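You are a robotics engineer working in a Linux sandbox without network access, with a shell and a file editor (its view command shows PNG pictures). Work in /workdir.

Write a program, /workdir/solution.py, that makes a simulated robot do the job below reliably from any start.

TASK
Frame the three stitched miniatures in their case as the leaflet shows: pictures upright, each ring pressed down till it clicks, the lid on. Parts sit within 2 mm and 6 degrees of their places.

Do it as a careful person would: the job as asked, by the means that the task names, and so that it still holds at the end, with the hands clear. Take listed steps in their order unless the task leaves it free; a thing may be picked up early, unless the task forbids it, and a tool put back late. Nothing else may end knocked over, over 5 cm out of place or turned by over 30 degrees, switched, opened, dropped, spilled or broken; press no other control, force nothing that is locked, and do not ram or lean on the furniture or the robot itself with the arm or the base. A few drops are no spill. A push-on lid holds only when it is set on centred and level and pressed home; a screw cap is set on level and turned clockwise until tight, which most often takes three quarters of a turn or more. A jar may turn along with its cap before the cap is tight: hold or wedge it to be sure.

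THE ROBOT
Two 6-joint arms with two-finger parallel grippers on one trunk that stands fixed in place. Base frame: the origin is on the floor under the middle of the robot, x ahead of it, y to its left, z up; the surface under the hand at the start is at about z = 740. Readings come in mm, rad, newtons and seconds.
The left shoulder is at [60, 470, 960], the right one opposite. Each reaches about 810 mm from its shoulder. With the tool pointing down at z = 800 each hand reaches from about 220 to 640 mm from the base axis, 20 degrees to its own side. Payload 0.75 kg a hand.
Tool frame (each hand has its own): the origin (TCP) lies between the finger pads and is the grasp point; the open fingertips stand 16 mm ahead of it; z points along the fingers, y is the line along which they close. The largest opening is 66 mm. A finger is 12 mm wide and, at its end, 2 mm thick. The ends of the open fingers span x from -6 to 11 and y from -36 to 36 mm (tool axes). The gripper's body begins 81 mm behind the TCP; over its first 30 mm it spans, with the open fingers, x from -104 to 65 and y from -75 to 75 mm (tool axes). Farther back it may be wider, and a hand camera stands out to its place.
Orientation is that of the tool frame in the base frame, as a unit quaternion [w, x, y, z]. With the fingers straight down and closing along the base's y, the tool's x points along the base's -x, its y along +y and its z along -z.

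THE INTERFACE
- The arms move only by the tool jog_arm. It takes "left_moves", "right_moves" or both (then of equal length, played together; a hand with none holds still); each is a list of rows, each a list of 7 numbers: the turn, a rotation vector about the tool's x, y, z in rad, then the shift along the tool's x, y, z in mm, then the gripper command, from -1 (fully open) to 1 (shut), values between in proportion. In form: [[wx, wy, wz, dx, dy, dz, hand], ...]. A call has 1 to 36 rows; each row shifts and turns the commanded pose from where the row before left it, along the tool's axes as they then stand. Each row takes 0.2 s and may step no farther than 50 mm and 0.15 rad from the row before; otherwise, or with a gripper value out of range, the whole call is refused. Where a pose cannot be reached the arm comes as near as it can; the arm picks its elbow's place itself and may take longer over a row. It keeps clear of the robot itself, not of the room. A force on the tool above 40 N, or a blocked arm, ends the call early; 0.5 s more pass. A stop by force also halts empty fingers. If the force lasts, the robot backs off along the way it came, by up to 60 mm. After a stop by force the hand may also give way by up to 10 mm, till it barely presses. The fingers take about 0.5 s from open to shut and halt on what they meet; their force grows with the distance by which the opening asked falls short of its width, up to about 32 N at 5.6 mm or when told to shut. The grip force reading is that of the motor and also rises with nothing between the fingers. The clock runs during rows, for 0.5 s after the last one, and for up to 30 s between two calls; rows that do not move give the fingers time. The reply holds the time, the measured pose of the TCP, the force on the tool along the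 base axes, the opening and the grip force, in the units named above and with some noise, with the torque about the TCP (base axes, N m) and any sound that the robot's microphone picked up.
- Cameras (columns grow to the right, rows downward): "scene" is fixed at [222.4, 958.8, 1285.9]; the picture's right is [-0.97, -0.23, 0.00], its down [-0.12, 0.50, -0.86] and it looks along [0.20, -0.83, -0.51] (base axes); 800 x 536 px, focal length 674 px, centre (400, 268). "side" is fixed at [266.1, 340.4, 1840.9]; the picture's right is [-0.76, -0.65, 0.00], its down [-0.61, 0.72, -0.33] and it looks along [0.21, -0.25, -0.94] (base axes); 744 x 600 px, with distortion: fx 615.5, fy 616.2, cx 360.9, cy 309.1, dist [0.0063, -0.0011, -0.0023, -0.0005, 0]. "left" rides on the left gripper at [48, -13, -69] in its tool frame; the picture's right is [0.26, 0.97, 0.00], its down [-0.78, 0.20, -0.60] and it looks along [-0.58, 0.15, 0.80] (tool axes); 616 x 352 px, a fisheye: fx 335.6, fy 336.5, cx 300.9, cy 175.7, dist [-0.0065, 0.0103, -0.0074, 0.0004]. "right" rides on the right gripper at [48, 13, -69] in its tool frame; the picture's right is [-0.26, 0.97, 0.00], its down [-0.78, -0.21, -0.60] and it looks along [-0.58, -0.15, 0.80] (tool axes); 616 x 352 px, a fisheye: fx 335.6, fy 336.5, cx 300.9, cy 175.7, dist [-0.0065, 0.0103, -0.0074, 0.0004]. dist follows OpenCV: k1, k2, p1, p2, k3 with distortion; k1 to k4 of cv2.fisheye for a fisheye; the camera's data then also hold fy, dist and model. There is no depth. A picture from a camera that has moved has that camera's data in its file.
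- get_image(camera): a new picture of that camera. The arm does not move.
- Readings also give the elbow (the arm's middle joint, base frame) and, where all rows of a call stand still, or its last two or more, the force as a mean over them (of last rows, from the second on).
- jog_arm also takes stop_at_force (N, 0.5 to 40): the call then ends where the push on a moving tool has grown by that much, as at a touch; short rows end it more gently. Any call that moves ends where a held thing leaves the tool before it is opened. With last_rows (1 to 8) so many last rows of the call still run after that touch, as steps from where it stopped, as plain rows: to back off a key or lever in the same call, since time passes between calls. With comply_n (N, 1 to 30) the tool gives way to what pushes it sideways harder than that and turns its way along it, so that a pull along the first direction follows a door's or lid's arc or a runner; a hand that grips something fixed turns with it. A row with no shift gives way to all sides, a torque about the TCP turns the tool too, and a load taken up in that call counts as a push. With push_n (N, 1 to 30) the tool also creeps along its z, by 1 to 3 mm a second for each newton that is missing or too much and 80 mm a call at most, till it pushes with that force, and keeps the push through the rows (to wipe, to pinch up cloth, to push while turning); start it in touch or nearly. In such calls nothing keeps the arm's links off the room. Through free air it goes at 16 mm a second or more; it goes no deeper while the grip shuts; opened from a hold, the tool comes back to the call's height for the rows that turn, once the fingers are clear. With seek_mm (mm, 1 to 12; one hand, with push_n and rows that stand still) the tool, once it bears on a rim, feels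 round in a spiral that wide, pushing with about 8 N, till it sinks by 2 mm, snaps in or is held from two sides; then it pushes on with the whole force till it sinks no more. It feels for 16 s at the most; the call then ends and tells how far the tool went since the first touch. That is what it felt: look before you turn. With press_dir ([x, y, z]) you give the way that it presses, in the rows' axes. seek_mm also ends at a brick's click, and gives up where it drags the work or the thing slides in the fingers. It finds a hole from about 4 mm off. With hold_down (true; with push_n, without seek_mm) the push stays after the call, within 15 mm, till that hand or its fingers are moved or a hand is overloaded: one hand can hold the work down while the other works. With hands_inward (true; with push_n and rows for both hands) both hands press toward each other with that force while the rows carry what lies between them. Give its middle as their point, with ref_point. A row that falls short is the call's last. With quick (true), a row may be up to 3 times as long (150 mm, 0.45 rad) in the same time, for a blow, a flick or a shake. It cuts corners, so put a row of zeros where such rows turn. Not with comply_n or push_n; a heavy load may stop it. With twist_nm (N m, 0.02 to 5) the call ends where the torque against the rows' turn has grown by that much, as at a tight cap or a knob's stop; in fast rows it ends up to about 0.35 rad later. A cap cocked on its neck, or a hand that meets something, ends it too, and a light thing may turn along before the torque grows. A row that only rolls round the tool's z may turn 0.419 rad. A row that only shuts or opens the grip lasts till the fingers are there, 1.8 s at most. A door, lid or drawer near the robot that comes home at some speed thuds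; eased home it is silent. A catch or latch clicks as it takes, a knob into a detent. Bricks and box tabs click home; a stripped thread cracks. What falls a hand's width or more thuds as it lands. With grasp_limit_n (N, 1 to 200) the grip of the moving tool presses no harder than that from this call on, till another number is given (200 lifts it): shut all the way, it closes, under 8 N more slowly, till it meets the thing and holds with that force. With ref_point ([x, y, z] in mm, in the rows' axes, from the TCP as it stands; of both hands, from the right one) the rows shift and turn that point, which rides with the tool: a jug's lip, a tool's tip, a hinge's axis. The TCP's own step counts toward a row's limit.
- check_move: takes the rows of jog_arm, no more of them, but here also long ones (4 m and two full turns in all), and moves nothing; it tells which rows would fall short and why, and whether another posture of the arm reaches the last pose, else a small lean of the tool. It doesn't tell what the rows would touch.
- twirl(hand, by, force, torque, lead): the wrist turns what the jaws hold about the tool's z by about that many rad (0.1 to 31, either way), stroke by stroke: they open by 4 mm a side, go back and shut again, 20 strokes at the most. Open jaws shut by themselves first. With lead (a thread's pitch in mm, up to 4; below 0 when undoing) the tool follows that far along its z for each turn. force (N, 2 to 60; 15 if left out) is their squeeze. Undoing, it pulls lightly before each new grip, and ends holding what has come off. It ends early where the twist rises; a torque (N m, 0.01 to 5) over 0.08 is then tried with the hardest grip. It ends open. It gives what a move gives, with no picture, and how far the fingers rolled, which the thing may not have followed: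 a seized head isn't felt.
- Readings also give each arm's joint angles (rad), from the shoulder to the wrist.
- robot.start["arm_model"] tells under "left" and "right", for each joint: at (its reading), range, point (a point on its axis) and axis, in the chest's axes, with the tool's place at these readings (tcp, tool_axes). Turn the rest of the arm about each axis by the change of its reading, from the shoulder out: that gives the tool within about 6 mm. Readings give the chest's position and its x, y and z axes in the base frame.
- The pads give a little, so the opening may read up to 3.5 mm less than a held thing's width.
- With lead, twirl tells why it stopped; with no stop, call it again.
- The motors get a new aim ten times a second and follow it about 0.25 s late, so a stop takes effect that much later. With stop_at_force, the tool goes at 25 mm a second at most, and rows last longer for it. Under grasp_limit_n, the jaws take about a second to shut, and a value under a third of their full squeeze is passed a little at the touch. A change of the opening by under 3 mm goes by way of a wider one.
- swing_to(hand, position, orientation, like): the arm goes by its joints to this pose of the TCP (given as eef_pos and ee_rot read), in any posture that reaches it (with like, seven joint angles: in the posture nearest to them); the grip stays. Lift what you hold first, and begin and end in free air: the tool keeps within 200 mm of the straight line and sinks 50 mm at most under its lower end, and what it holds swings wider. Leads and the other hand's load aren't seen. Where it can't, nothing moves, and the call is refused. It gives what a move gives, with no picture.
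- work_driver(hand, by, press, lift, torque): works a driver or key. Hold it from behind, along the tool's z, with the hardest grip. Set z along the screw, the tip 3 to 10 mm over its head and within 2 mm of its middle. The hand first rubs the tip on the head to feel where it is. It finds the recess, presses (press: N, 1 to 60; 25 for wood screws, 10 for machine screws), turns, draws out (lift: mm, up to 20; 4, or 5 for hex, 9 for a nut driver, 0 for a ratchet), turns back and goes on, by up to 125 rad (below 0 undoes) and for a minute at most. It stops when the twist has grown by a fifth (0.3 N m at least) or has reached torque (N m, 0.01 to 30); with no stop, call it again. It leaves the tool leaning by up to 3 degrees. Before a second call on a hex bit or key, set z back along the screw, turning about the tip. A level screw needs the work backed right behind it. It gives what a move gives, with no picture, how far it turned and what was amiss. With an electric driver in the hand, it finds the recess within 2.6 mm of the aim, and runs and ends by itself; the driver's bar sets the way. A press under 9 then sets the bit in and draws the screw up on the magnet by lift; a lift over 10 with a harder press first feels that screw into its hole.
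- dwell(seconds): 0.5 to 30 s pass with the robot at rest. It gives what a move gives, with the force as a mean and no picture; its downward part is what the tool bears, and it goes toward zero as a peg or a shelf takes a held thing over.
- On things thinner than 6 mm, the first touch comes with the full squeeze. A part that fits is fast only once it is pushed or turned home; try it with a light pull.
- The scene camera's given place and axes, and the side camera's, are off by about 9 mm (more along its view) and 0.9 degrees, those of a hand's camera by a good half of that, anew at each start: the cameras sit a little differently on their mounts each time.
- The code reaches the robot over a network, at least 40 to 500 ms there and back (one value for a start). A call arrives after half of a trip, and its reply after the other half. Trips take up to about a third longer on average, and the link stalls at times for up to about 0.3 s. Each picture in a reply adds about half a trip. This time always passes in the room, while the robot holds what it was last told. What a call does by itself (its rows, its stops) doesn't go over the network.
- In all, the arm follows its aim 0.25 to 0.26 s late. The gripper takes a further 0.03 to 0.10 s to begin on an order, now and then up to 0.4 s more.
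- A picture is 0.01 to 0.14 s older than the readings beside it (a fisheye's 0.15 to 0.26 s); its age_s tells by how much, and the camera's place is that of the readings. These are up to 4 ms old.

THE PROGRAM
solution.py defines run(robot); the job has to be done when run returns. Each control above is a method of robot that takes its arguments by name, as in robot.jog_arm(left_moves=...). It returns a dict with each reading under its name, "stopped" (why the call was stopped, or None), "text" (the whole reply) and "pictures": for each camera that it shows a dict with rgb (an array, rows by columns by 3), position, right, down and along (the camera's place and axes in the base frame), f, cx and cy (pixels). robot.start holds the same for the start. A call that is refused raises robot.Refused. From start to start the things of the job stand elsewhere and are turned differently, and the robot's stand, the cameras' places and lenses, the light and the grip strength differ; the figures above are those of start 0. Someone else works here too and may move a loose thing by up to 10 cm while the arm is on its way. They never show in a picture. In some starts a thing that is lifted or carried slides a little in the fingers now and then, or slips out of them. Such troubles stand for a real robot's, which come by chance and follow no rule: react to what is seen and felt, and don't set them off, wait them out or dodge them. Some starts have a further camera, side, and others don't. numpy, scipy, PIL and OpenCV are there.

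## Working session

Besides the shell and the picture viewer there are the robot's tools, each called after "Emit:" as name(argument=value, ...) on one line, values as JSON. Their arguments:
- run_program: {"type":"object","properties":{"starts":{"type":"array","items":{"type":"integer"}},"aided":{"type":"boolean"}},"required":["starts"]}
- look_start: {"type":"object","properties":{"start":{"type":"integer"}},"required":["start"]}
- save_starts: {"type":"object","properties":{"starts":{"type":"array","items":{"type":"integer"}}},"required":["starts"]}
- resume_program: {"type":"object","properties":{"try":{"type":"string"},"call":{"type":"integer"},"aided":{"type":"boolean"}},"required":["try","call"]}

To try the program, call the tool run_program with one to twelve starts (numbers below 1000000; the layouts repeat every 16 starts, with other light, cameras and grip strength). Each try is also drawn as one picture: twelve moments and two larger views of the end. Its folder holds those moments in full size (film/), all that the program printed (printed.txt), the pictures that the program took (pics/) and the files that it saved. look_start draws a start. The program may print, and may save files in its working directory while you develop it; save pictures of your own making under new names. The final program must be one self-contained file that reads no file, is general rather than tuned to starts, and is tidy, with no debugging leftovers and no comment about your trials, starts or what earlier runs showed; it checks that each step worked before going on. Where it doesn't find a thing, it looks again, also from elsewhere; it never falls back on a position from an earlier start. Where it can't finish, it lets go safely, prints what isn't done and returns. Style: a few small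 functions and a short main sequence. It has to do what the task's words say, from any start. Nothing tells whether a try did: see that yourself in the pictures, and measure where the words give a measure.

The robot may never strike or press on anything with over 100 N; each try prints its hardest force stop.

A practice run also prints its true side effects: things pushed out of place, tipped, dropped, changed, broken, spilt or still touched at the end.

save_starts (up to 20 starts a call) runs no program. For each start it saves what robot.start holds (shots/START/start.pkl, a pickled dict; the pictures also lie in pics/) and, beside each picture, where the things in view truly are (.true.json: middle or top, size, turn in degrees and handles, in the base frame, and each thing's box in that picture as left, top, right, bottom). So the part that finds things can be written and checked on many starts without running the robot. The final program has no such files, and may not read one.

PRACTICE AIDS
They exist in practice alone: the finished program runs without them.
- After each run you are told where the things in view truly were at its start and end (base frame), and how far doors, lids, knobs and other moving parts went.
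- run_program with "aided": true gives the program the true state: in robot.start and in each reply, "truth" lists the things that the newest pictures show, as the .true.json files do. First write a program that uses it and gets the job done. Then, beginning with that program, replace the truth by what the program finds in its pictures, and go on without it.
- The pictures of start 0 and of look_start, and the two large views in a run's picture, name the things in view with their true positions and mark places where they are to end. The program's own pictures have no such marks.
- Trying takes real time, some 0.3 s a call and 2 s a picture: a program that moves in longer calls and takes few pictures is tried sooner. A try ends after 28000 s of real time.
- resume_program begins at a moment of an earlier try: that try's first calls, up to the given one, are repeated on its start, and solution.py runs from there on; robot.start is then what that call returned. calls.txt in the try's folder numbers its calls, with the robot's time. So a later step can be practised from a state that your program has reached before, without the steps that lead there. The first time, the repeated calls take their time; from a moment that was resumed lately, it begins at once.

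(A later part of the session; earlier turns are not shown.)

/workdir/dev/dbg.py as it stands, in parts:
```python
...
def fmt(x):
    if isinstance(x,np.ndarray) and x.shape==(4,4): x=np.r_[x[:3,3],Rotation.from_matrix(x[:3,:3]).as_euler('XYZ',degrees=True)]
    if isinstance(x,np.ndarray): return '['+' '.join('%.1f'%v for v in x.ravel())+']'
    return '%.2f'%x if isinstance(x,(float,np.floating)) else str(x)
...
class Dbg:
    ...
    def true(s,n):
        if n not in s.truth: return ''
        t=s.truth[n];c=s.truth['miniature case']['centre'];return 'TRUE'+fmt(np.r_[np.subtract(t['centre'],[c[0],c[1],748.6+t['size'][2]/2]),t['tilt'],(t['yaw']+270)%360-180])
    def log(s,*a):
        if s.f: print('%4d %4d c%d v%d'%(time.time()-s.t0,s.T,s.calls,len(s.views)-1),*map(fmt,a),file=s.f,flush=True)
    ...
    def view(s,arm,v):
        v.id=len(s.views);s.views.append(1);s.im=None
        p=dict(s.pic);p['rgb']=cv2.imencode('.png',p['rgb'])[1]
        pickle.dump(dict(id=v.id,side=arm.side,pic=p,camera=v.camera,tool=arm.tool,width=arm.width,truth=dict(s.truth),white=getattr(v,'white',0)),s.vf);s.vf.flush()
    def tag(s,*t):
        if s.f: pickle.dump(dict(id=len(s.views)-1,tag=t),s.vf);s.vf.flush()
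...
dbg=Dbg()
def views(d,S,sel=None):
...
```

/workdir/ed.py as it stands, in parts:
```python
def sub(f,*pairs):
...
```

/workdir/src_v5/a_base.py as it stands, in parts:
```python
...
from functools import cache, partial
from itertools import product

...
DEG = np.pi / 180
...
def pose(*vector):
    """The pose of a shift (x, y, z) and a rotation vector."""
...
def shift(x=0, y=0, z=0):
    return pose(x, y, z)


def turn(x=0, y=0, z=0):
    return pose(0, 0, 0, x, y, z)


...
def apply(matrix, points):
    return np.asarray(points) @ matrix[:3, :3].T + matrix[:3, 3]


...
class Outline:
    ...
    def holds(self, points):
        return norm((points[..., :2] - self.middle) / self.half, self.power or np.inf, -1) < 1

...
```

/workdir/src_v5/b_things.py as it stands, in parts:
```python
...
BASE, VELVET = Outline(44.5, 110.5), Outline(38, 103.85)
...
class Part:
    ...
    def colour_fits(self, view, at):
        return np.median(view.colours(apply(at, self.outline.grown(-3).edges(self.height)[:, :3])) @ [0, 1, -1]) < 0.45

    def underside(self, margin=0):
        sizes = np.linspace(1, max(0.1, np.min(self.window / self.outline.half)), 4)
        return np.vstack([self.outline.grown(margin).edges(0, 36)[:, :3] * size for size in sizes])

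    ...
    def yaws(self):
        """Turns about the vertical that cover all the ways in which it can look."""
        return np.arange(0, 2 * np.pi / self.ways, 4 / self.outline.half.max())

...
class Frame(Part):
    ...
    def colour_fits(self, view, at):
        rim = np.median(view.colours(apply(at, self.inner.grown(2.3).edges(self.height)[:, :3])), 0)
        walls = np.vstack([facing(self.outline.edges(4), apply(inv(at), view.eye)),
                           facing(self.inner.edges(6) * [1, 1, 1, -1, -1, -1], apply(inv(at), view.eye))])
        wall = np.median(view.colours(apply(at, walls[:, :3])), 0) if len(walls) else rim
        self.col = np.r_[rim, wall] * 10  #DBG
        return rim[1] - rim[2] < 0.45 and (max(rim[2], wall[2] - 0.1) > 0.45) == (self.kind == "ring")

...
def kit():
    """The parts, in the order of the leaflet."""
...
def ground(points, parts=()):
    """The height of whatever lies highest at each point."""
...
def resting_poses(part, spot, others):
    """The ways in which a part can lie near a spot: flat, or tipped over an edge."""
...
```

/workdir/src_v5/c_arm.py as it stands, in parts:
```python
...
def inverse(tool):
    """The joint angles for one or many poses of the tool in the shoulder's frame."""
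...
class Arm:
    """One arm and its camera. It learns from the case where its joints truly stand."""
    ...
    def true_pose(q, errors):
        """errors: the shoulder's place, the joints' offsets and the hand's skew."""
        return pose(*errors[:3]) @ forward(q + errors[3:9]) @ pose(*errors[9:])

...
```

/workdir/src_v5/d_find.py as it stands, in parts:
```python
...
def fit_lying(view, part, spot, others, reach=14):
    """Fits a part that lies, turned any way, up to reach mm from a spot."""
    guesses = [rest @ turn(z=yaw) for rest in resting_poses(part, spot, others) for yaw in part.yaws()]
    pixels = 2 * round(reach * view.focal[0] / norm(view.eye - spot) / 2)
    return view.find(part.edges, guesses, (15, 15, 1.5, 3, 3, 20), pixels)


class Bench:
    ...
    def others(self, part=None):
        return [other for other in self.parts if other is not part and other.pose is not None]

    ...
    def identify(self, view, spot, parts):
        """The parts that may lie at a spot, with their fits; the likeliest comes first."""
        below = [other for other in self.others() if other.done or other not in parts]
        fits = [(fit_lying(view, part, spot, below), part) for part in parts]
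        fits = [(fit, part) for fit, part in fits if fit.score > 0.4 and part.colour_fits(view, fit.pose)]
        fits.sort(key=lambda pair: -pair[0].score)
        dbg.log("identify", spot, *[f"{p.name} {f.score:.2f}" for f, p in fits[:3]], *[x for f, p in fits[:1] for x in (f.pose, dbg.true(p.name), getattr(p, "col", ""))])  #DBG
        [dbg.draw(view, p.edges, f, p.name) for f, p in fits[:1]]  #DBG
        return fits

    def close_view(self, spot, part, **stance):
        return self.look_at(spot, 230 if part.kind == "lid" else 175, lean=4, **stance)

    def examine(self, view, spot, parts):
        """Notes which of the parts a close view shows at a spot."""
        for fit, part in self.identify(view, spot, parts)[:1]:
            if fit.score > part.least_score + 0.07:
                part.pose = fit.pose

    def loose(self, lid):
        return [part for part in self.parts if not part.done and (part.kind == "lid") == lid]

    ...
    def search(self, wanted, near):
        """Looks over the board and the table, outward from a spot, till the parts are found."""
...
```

View /workdir/v/a.png

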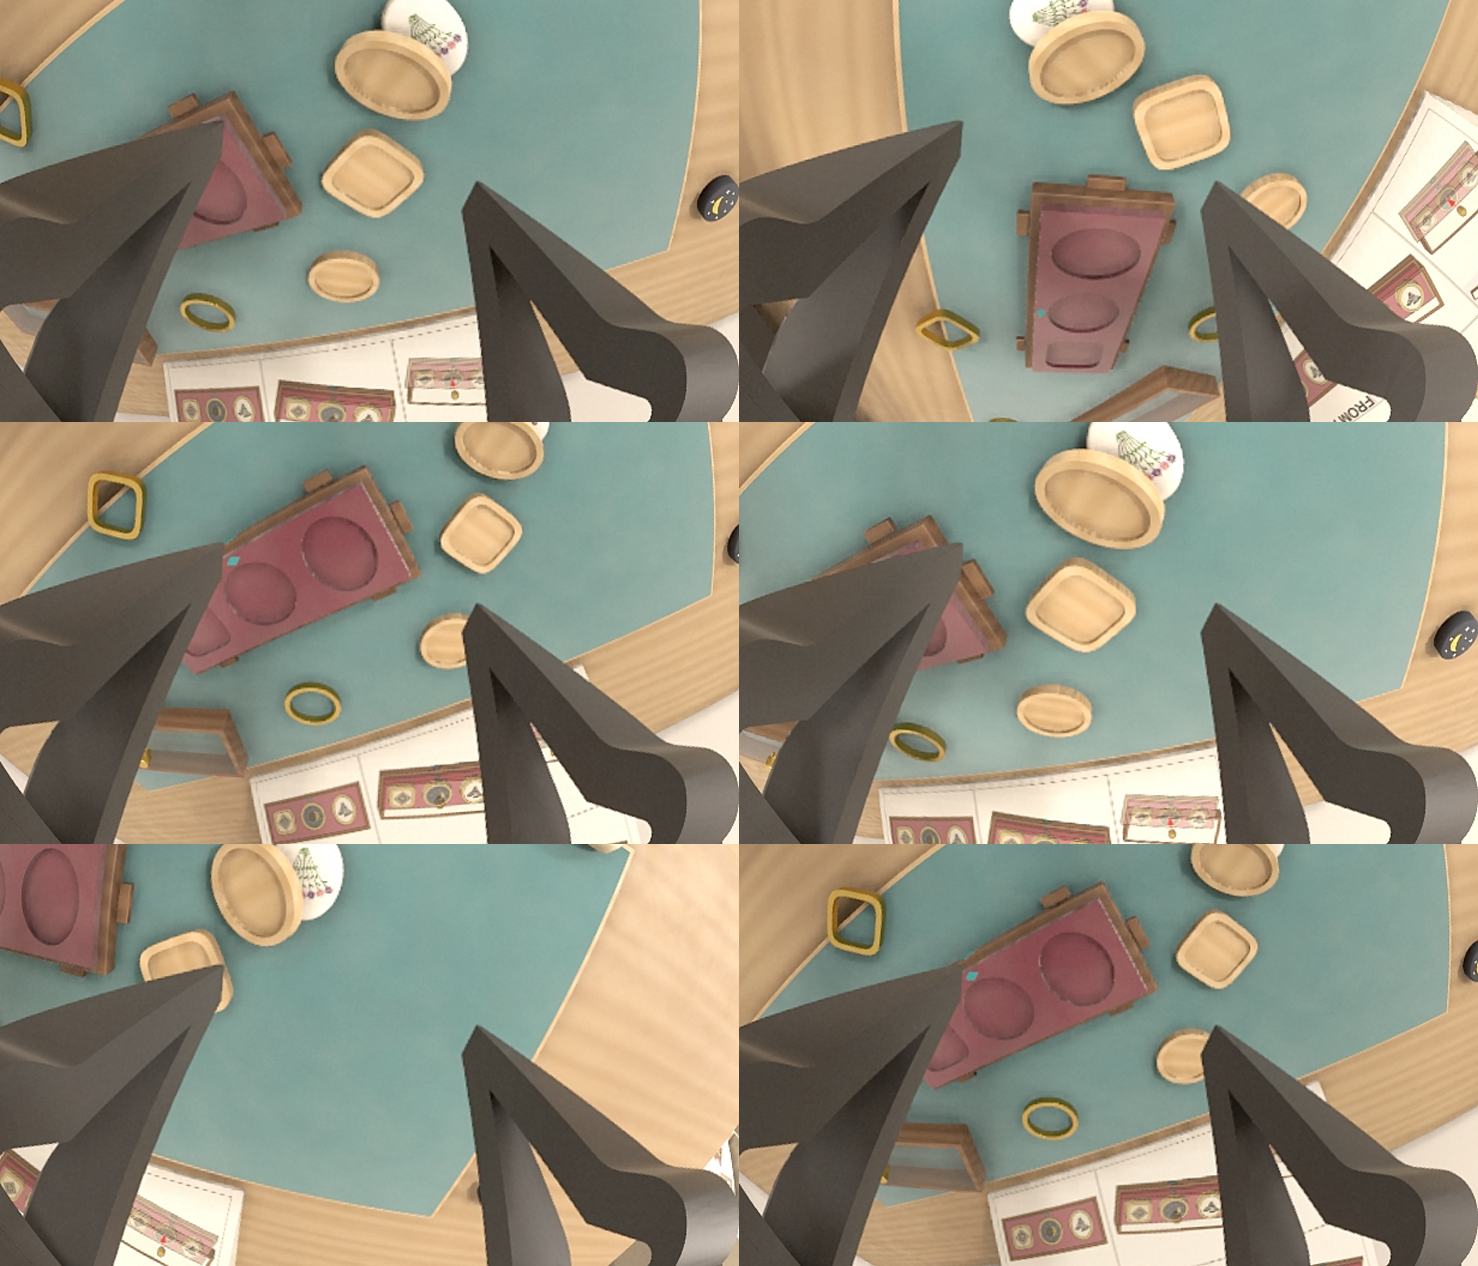

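```bash
cd /workdir && cat > t.py <<'E'
from ed import sub
sub('b_things.py','''    """The ways in which a part can lie near a spot: flat, or tipped over an edge."""…0], others)
''','''    """The ways in which a part can lie near a spot: flat, or tipped over an edge or another part."""
    poses, points = [], part.underside()
    for below, nudge in product(([other for other in others if other.done], others),
                                ((0, 0), (7, 0), (-7, 0), (0, 7), (0, -7))):
        heights = ground(points + [*np.add(spot[:2], nudge), 0], below)
''')
sub('d_find.py','''def fit_lying(…(15, 15, 1.5, 3, 3, 20), pixels)
''','''def fit_lying(view, part, spot, others):
    """Fits a part that lies near a spot, turned any way."""
    guesses = [rest @ turn(z=yaw) for rest in resting_poses(part, spot, others) for yaw in part.yaws()]
    reach = 2 * round(7 * view.focal[0] / norm(view.eye - spot))
    return view.find(part.edges, guesses, (15, 15, 1.5, 3, 3, 20), reach)


def fit_fallen(view, part, spot):
    """Fits a part that has fallen near a spot, at whatever height and slant it has come to rest."""
    slants = [turn(x, y) for x, y in product(np.arange(-3, 4) / 4, repeat=2) if np.hypot(x, y) < 0.8]
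    guesses = [shift(*spot[:2], z) @ slant @ turn(z=yaw)
               for z, slant, yaw in product((4, 16, 28), slants, part.yaws()[::2])]
    leeway = (30, 30, 15, 10, 10, 20)
    rough = view.find(part.edges, guesses, leeway, 40, 20).pose
    return view.find(part.edges, [rough @ turn(z=yaw) for yaw in part.yaws()], leeway, 4)
''','''        below = [other for other in self.others() if other.done or other not in parts]
        fits = [(fit_lying(view, part, spot, below), part) for part in parts]''','''        fits = [(fit_lying(view, part, spot, self.others(part)), part) for part in parts]''',
'''    def find(self, part):…            self.search([part], spot)
''','''    def recognise(self, view, part, last):
        """Notes where a close view shows a part: as it was last seen, lying nearby, or fallen."""
        spot = apply(last, [0, 0, 6])
        fit = view.find(part.upper_edges, [last], (5, 5, 4, 5, 5, 6), 16)
        dbg.log("refind", fit.score, fit.pose)  #DBG
        dbg.tag("refind", part.name, last)  #DBG
        if fit.score > 0.68 and BASE.holds(spot):
            part.pose = fit.pose
        else:
            self.examine(view, spot, self.loose(part.kind == "lid"))
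        if part.pose is None and part.kind != "lid":
            fit = fit_fallen(view, part, spot)
            dbg.log("FALLEN", part.name, fit.score, fit.pose, dbg.true(part.name))  #DBG
            if fit.score > 0.62 and part.colour_fits(view, fit.pose):
                part.pose = fit.pose

    def find(self, part):
        """Makes sure where a part lies now."""
        last, part.pose = part.pose, None
        spot = np.zeros(3) if last is None else apply(last, [0, 0, 6])
        for roll in () if last is None else (0, 60, -60):
            if part.pose is None:
                self.recognise(self.close_view(spot, part, roll=roll), part, last)
        if part.pose is None:
            self.search([part], spot)
''')
E
python3 t.py && python3 build.py lib && cat > t.py <<'E'
from hdr import *
P={p.name:p for p in kit()};P['posy'].pose=shift(-38,216,0)@turn(z=12*DEG);spot=np.array([-20.4,182.3,27.5])
for v in views('runs/026_start92',S,[41,42,45]):
    for n in ('oval back','round back','posy','moon'):
        t=time.time();f=fit_fallen(v,P[n],spot);t=time.time()-t;g=fit_lying(v,P[n],spot,[P['posy']]*(n!='posy'))
        print(v.id,n,fmt(f.score),fmt(f.pose),'%.0fs'%t,fmt(g.score),fmt(g.pose))
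E
python3 t.py
cat > exp/drop.py <<'E'
_rng = np.random.default_rng(); _left = {}; _carry = carry; _jog = Arm.jog; _put = put_in
def carry(bench, arm, part, goal):
    if _left.setdefault(part.name, 1 if part.kind == "lid" else 2) > 0 and sys._getframe(2).f_code.co_name == "advance":
        arm.drop = (bench, part, inv(arm.tool) @ part.pose, arm.aim.copy())
    try: _carry(bench, arm, part, goal)
    finally: arm.drop = None
def jog(self, rows):
    if not getattr(self, "drop", None): return _jog(self, rows)
    (bench, part, held, aim), self.drop = self.drop, None
    w = []
    for r in rows:
        aim = aim @ pose(*r[3:6], *r[:3]); at = self.true_pose(inverse(aim), self.errors) @ held
        w.append(0.05 + (np.ptp(ground(apply(at, part.underside()), bench.others(part))) > 6))
    k = _rng.choice(len(rows), p=np.array(w) / sum(w)); _left[part.name] -= 1
    rows = [list(r) for r in rows[:k + 2]]
    for r in rows[k:]: r[6] = max(-1.0, 1 - (self.width + 8) / 33)
    _jog(self, rows + [[0] * 6 + [rows[-1][6]]] * 2 + [[0, 0, 0, 0, 0, -14, rows[-1][6]]] * 1 + [[0] * 6 + [rows[-1][6]]] + [[0] * 6 + [1]] * 3)
    dbg.log("DROPPED", part.name, k, len(w))
    return "dropped"
Arm.jog = jog
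def put_in(bench, part):
    if part.base and getattr(part.base, "lost", 0): part.lost = 1; return
    try: _put(bench, part)
    except Setback as e: print("FAILED", e); part.lost = 1
E
python3 build.py exp/drop.py
```

```text
undefined set() unused {'_'}
41 oval back 0.73 [-24.8 196.5 10.1 22.2 12.1 46.1] 9s 0.68 [-24.8 196.5 10.1 22.0 12.2 45.6]
41 round back 0.61 [-30.3 198.1 22.6 29.6 18.3 -3.3] 1s 0.43 [-25.3 192.4 11.8 18.4 12.8 -1.4]
41 posy 0.60 [-31.4 197.6 29.6 34.4 33.3 -8.2] 5s 0.26 [-18.1 194.4 -1.9 6.1 5.0 46.1]
41 moon 0.51 [-27.7 196.4 20.6 38.2 26.8 163.4] 6s 0.29 [-29.9 192.1 12.1 17.2 11.6 -159.4]
42 oval back 0.71 [-25.0 197.0 10.5 22.4 12.1 -134.3] 7s 0.48 [-23.7 196.6 13.4 20.3 6.8 57.1]
42 round back 0.53 [-25.1 198.7 19.4 22.2 18.7 -3.1] 1s 0.38 [-24.6 193.3 8.6 21.5 13.0 -1.9]
42 posy 0.61 [-26.4 205.3 42.0 41.4 29.5 -60.0] 6s 0.33 [-22.1 189.4 0.2 0.2 0.4 15.8]
42 moon 0.52 [-24.4 198.2 23.4 33.7 23.7 176.5] 10s 0.25 [-22.3 195.1 9.7 23.5 12.3 -152.7]
45 oval back 0.74 [-24.9 196.5 10.2 22.4 11.9 46.6] 9s 0.70 [-24.9 196.5 10.2 22.2 12.0 46.0]
45 round back 0.62 [-29.9 198.8 21.8 28.8 18.3 -2.7] 1s 0.40 [-25.5 192.3 10.9 17.8 14.0 -1.3]
45 posy 0.61 [-29.3 198.2 25.0 34.2 31.8 -8.5] 7s 0.33 [-26.2 191.1 1.5 3.6 -2.5 45.3]
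45 moon 0.53 [-26.8 196.7 18.6 37.9 26.2 157.4] 8s 0.28 [-30.2 192.7 11.6 17.7 13.9 -151.6]
undefined set() unused {'_'}
```

```bash
cd /workdir && cat > t2.py <<'E'
from ed import sub
sub('a_base.py','import product','import combinations, product')
sub('d_find.py','''def fit_fallen(…leeway, 4)
''','''def fallen_pose(views, part, spot):
    """Where two of the views agree that a part lies near a spot, at whatever height and slant."""
    slants = [turn(x, y) for x, y in product(np.arange(-3, 4) / 4, repeat=2) if np.hypot(x, y) < 0.8]
    guesses = [shift(*spot[:2], z) @ slant @ turn(z=yaw)
               for z, slant, yaw in product((4, 16, 28), slants, part.yaws()[::2])]
    leeway, poses = (30, 30, 15, 10, 10, 20), []
    for view in views:
        rough = view.find(part.edges, guesses, leeway, 40, 20).pose
        fit = view.find(part.edges, [rough @ turn(z=yaw) for yaw in part.yaws()], leeway, 4)
        dbg.log("FALLEN", part.name, fit.score, fit.pose, dbg.true(part.name))  #DBG
        if fit.score > part.least_score + 0.1 and part.colour_fits(view, fit.pose):
            poses.append(fit.pose)
    return next((a for a, b in combinations(poses, 2) if norm((a - b)[:3, 2:] * [25, 1]) < 3), None)
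''','''    def recognise(…            self.search([part], spot)
''','''    def revisit(self, part, last):
        """Looks for a part where it was last, from up to three sides."""
        spot, views = apply(last, [0, 0, 6]), []
        for roll in (0, 60, -60):
            views.append(self.close_view(spot, part, roll=roll))
            fit = views[-1].find(part.upper_edges, [last], (5, 5, 4, 5, 5, 6), 16)
            dbg.log("refind", fit.score, fit.pose, dbg.true(part.name))  #DBG
            dbg.tag("refind", part.name, last)  #DBG
            if fit.score > 0.68 and BASE.holds(spot):
                part.pose = fit.pose
            else:
                self.examine(views[-1], spot, self.loose(part.kind == "lid"))
            if part.pose is not None:
                return
        part.pose = fallen_pose(views, part, spot)

    def find(self, part):
        """Makes sure where a part lies now."""
        last, part.pose = part.pose, None
        if last is not None:
            self.revisit(part, last)
        self.search([part], (0, 0, 0) if last is None else last[:3, 3])
''')
E
python3 t2.py && python3 build.py exp/drop.py && cat > t.py <<'E'
from hdr import *
P={p.name:p for p in kit()};spot=np.array([-20.4,182.3,27.5]);V=list(views('runs/026_start92',S,[41,42]))
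for n in ('oval back','round back'): print(n,fmt(fallen_pose(V,P[n],spot)))
E
python3 t.py; tail -8 src/d_find.py
```

```text
undefined set() unused {'_'}
oval back [-24.8 196.5 10.1 22.2 12.1 46.1]
round back None
        last, part.pose = part.pose, None
        if last is not None:
            self.revisit(part, last)
        self.search([part], (0, 0, 0) if last is None else last[:3, 3])
        if part.pose is None:
            raise Setback(NOT_SEEN)
```

Emit:
run_program(starts=[92,81,82,86,91,93], aided=true)

```text
start 92: the program ran to its end; ended at 4564 s after 1949 calls; force stops 0; side effects: none; picture: runs/027_start92/film.png
truly, at the start (base frame, mm): oval frame back middle [459.0, 374.0, 752.0], turned -142.0 degrees; posy miniature middle [462.0, 196.0, 755.0], turned -78.0 degrees; square frame back middle [536.0, 142.0, 753.0], turned -150.0 degrees; sampler miniature middle [371.0, 329.0, 754.0], turned -4.0 degrees; round frame back middle [620.0, 88.0, 753.0], turned -119.0 degrees; moon miniature middle [657.0, 417.0, 746.0], turned 89.0 degrees; case lid middle [597.0, -263.0, 773.0], turned -115.0 degrees; oval frame ring middle [425.0, -349.0, 753.0], turned -177.0 degrees; square frame ring middle [382.0, -83.0, 753.0], turned -47.0 degrees; round frame ring middle [632.0, -57.0, 753.0], turned 102.0 degrees; miniature case middle [500.0, -20.0, 758.0], turned -90.0 degrees; teal project board middle [540.0, -20.0, 747.0], turned -90.0 degrees
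truly, at the end (base frame, mm): oval frame back middle [499.0, 49.0, 768.0], turned 90.0 degrees; posy miniature middle [499.0, 49.0, 775.0], turned -89.0 degrees; square frame back middle [500.0, -87.0, 768.0], turned 0.0 degrees; sampler miniature middle [500.0, -87.0, 775.0], turned 90.0 degrees; round frame back middle [500.0, -19.0, 768.0], turned -158.0 degrees; moon miniature middle [500.0, -19.0, 775.0], turned -94.0 degrees; case lid middle [500.0, -19.0, 785.0], turned -90.0 degrees; oval frame ring middle [499.0, 49.0, 776.0], turned 90.0 degrees; square frame ring middle [500.0, -87.0, 776.0], turned -180.0 degrees; round frame ring middle [572.0, -23.0, 753.0], turned 23.0 degrees
FAILED round ring: it is not to be seen lying face up
FAILED round ring: it is not to be seen lying face up
The three miniatures are framed and the lid is on.

start 81: the program ran to its end; ended at 4640 s after 2190 calls; force stops 0; side effects: none; picture: runs/027_start81/film.png
truly, at the start (base frame, mm): oval frame back middle [414.0, 342.0, 749.0], turned -97.0 degrees; posy miniature middle [387.0, 112.0, 755.0], turned 36.0 degrees; square frame back middle [636.0, 146.0, 753.0], turned -89.0 degrees; sampler miniature middle [559.0, 156.0, 755.0], turned -161.0 degrees; round frame back middle [628.0, 239.0, 753.0], turned -23.0 degrees; moon miniature middle [486.0, 174.0, 755.0], turned -3.0 degrees; case lid middle [575.0, -345.0, 773.0], turned 81.0 degrees; oval frame ring middle [452.0, -516.0, 744.0], turned 150.0 degrees; square frame ring middle [388.0, 18.0, 753.0], turned -60.0 degrees; round frame ring middle [431.0, -352.0, 753.0], turned -161.0 degrees; miniature case middle [500.0, -70.0, 758.0], turned -90.0 degrees; teal project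 board middle [540.0, -70.0, 747.0], turned -90.0 degrees
truly, at the end (base frame, mm): oval frame back middle [499.0, -3.0, 768.0], turned -92.0 degrees; posy miniature middle [499.0, -3.0, 775.0], turned -91.0 degrees; square frame back middle [499.0, -138.0, 768.0], turned -1.0 degrees; sampler miniature middle [499.0, -138.0, 775.0], turned -91.0 degrees; round frame back middle [499.0, -71.0, 768.0], turned -124.0 degrees; moon miniature middle [500.0, -71.0, 775.0], turned -90.0 degrees; case lid middle [518.0, -270.0, 773.0], turned 0.0 degrees; oval frame ring middle [499.0, -3.0, 776.0], turned 90.0 degrees; square frame ring middle [569.0, -142.0, 759.0], turned 163.0 degrees; round frame ring middle [499.0, -71.0, 776.0], turned -178.0 degrees
FAILED round ring: it is not to be seen lying face up
FAILED square ring: it is not to be seen lying face up
FAILED lid: it does not go in
The three miniatures are framed and the lid is on.

start 82: the program ran to its end; ended at 4185 s after 2029 calls; force stops 0; side effects: none; picture: runs/027_start82/film.png
truly, at the start (base frame, mm): oval frame back middle [591.0, 75.0, 753.0], turned 127.0 degrees; posy miniature middle [584.0, -167.0, 755.0], turned 16.0 degrees; square frame back middle [382.0, -10.0, 753.0], turned -3.0 degrees; sampler miniature middle [405.0, -144.0, 755.0], turned 109.0 degrees; round frame back middle [526.0, 293.0, 749.0], turned 43.0 degrees; moon miniature middle [415.0, 155.0, 755.0], turned 68.0 degrees; case lid middle [574.0, -409.0, 773.0], turned 88.0 degrees; oval frame ring middle [430.0, -523.0, 750.0], turned -53.0 degrees; square frame ring middle [369.0, -278.0, 751.0], turned 21.0 degrees; round frame ring middle [475.0, -442.0, 753.0], turned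 9.0 degrees; miniature case middle [500.0, -120.0, 758.0], turned -90.0 degrees; teal project board middle [540.0, -120.0, 747.0], turned -90.0 degrees
truly, at the end (base frame, mm): oval frame back middle [504.0, -51.0, 768.0], turned 91.0 degrees; posy miniature middle [411.0, -40.0, 755.0], turned 92.0 degrees; square frame back middle [503.0, -187.0, 768.0], turned -90.0 degrees; sampler miniature middle [503.0, -187.0, 775.0], turned -180.0 degrees; round frame back middle [504.0, -118.0, 768.0], turned 90.0 degrees; moon miniature middle [504.0, -118.0, 775.0], turned -74.0 degrees; case lid middle [504.0, -119.0, 785.0], turned 90.0 degrees; oval frame ring middle [431.0, -523.0, 750.0], turned -55.0 degrees; square frame ring middle [503.0, -187.0, 776.0], turned 90.0 degrees; round frame ring middle [445.0, -149.0, 775.0], turned 83.0 degrees
FAILED posy: it is not where it should be
FAILED round ring: it is not to be seen lying face up
FAILED round ring: it is not to be seen lying face up
The three miniatures are framed and the lid is on.

start 86: the program ran to its end; ended at 3986 s after 1633 calls; force stops 0; side effects: none; picture: runs/027_start86/film.png
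truly, at the start (base frame, mm): oval frame back middle [645.0, 112.0, 753.0], turned 52.0 degrees; posy miniature middle [607.0, 188.0, 755.0], turned -94.0 degrees; square frame back middle [374.0, 149.0, 753.0], turned 177.0 degrees; sampler miniature middle [372.0, 9.0, 755.0], turned -115.0 degrees; round frame back middle [367.0, 338.0, 751.0], turned 27.0 degrees; moon miniature middle [650.0, 266.0, 755.0], turned 7.0 degrees; case lid middle [629.0, -327.0, 773.0], turned 179.0 degrees; oval frame ring middle [394.0, -413.0, 751.0], turned 124.0 degrees; square frame ring middle [393.0, -175.0, 753.0], turned 35.0 degrees; round frame ring middle [431.0, -251.0, 753.0], turned 2.0 degrees; miniature case middle [500.0, -20.0, 758.0], turned -90.0 degrees; teal project board middle [540.0, -20.0, 747.0], turned -90.0 degrees
truly, at the end (base frame, mm): oval frame back middle [500.0, 48.0, 768.0], turned 87.0 degrees; posy miniature middle [500.0, 48.0, 775.0], turned -94.0 degrees; square frame back middle [501.0, -87.0, 768.0], turned 90.0 degrees; sampler miniature middle [500.0, -87.0, 775.0], turned 0.0 degrees; round frame back middle [501.0, -19.0, 768.0], turned 0.0 degrees; moon miniature middle [501.0, -20.0, 775.0], turned -91.0 degrees; case lid middle [501.0, -19.0, 785.0], turned -90.0 degrees; oval frame ring middle [286.0, -184.0, 744.0], turned 121.0 degrees; square frame ring middle [501.0, -87.0, 776.0], turned -90.0 degrees; round frame ring middle [501.0, -19.0, 776.0], turned -114.0 degrees
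FAILED oval ring: it is not to be seen lying face up
FAILED oval ring: it is not to be seen lying face up
The three miniatures are framed and the lid is on.

start 91: the program ran to its end; ended at 3387 s after 1512 calls; force stops 0; side effects: none; picture: runs/027_start91/film.png
truly, at the start (base frame, mm): oval frame back middle [672.0, 297.0, 744.0], turned -168.0 degrees; posy miniature middle [701.0, -134.0, 755.0], turned 157.0 degrees; square frame back middle [545.0, 231.0, 751.0], turned 141.0 degrees; sampler miniature middle [463.0, -127.0, 755.0], turned -128.0 degrees; round frame back middle [431.0, 102.0, 753.0], turned 61.0 degrees; moon miniature middle [671.0, 173.0, 755.0], turned -18.0 degrees; case lid middle [561.0, -388.0, 773.0], turned -20.0 degrees; oval frame ring middle [598.0, -518.0, 753.0], turned 94.0 degrees; square frame ring middle [411.0, -48.0, 750.0], turned 170.0 degrees; round frame ring middle [401.0, -618.0, 744.0], turned -151.0 degrees; miniature case middle [550.0, -170.0, 758.0], turned -90.0 degrees; teal project board middle [590.0, -170.0, 747.0], turned -90.0 degrees
truly, at the end (base frame, mm): oval frame back middle [549.0, -100.0, 768.0], turned 92.0 degrees; posy miniature middle [548.0, -100.0, 775.0], turned -85.0 degrees; square frame back middle [550.0, -236.0, 768.0], turned 90.0 degrees; sampler miniature middle [550.0, -236.0, 775.0], turned 90.0 degrees; round frame back middle [545.0, -170.0, 772.0], turned 59.0 degrees; moon miniature middle [545.0, -170.0, 779.0], turned -92.0 degrees; case lid middle [549.0, -169.0, 785.0], turned -90.0 degrees; oval frame ring middle [549.0, -100.0, 776.0], turned -86.0 degrees; square frame ring middle [550.0, -236.0, 776.0], turned 0.0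 degrees; round frame ring middle [545.0, -170.0, 780.0], turned 52.0 degrees; miniature case middle [549.0, -169.0, 758.0], turned -90.0 degrees
FAILED oval ring: it is not to be seen lying face up
The three miniatures are framed and the lid is on.

start 93: the program ran to its end; ended at 2835 s after 1300 calls; force stops 0; side effects: none; picture: runs/027_start93/film.png
truly, at the start (base frame, mm): oval frame back middle [371.0, 263.0, 752.0], turned 99.0 degrees; posy miniature middle [627.0, 50.0, 755.0], turned 6.0 degrees; square frame back middle [563.0, 262.0, 753.0], turned 159.0 degrees; sampler miniature middle [567.0, 341.0, 755.0], turned 133.0 degrees; round frame back middle [642.0, 244.0, 753.0], turned -177.0 degrees; moon miniature middle [384.0, 366.0, 755.0], turned -121.0 degrees; case lid middle [591.0, -320.0, 773.0], turned -96.0 degrees; oval frame ring middle [486.0, -387.0, 753.0], turned 88.0 degrees; square frame ring middle [362.0, -324.0, 750.0], turned -158.0 degrees; round frame ring middle [623.0, -109.0, 753.0], turned -136.0 degrees; miniature case middle [500.0, -20.0, 758.0], turned -90.0 degrees; teal project board middle [540.0, -20.0, 747.0], turned -90.0 degrees
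truly, at the end (base frame, mm): oval frame back middle [501.0, 48.0, 768.0], turned -89.0 degrees; posy miniature middle [501.0, 48.0, 775.0], turned -90.0 degrees; square frame back middle [501.0, -88.0, 768.0], turned 90.0 degrees; sampler miniature middle [501.0, -88.0, 775.0], turned 90.0 degrees; round frame back middle [500.0, -20.0, 768.0], turned 175.0 degrees; moon miniature middle [466.0, 106.0, 771.0], turned -180.0 degrees; case lid middle [501.0, -19.0, 785.0], turned -90.0 degrees; oval frame ring middle [501.0, 48.0, 776.0], turned 89.0 degrees; square frame ring middle [501.0, -88.0, 776.0], turned -90.0 degrees; round frame ring middle [623.0, -109.0, 753.0], turned -136.0 degrees
FAILED moon: it is not to be seen lying face up
The three miniatures are framed and the lid is on.
```

```bash
cd /workdir; wc -l src/*.py; ls runs | tail -20; cat exp/drop.py
```

```text
  267 src/a_base.py
  222 src/b_things.py
  253 src/c_arm.py
  218 src/d_find.py
   86 src/e_plan.py
  295 src/f_work.py
   22 src/z_main.py
 1363 total
025_start75
025_start77
025_start78
025_start79
026_start80
026_start83
026_start84
026_start85
026_start87
026_start88
026_start89
026_start90
026_start92
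026_start94
027_start81
027_start82
027_start86
027_start91
027_start92
027_start93
_rng = np.random.default_rng(); _left = {}; _carry = carry; _jog = Arm.jog; _put = put_in
def carry(bench, arm, part, goal):
    if _left.setdefault(part.name, 1 if part.kind == "lid" else 2) > 0 and sys._getframe(2).f_code.co_name == "advance":
        arm.drop = (bench, part, inv(arm.tool) @ part.pose, arm.aim.copy())
    try: _carry(bench, arm, part, goal)
    finally: arm.drop = None
def jog(self, rows):
    if not getattr(self, "drop", None): return _jog(self, rows)
    (bench, part, held, aim), self.drop = self.drop, None
    w = []
    for r in rows:
        aim = aim @ pose(*r[3:6], *r[:3]); at = self.true_pose(inverse(aim), self.errors) @ held
        w.append(0.05 + (np.ptp(ground(apply(at, part.underside()), bench.others(part))) > 6))
    k = _rng.choice(len(rows), p=np.array(w) / sum(w)); _left[part.name] -= 1
    rows = [list(r) for r in rows[:k + 2]]
    for r in rows[k:]: r[6] = max(-1.0, 1 - (self.width + 8) / 33)
    _jog(self, rows + [[0] * 6 + [rows[-1][6]]] * 2 + [[0, 0, 0, 0, 0, -14, rows[-1][6]]] * 1 + [[0] * 6 + [rows[-1][6]]] + [[0] * 6 + [1]] * 3)
    dbg.log("DROPPED", part.name, k, len(w))
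    return "dropped"
Arm.jog = jog
def put_in(bench, part):
    if part.base and getattr(part.base, "lost", 0): part.lost = 1; return
    try: _put(bench, part)
    except Setback as e: print("FAILED", e); part.lost = 1
```

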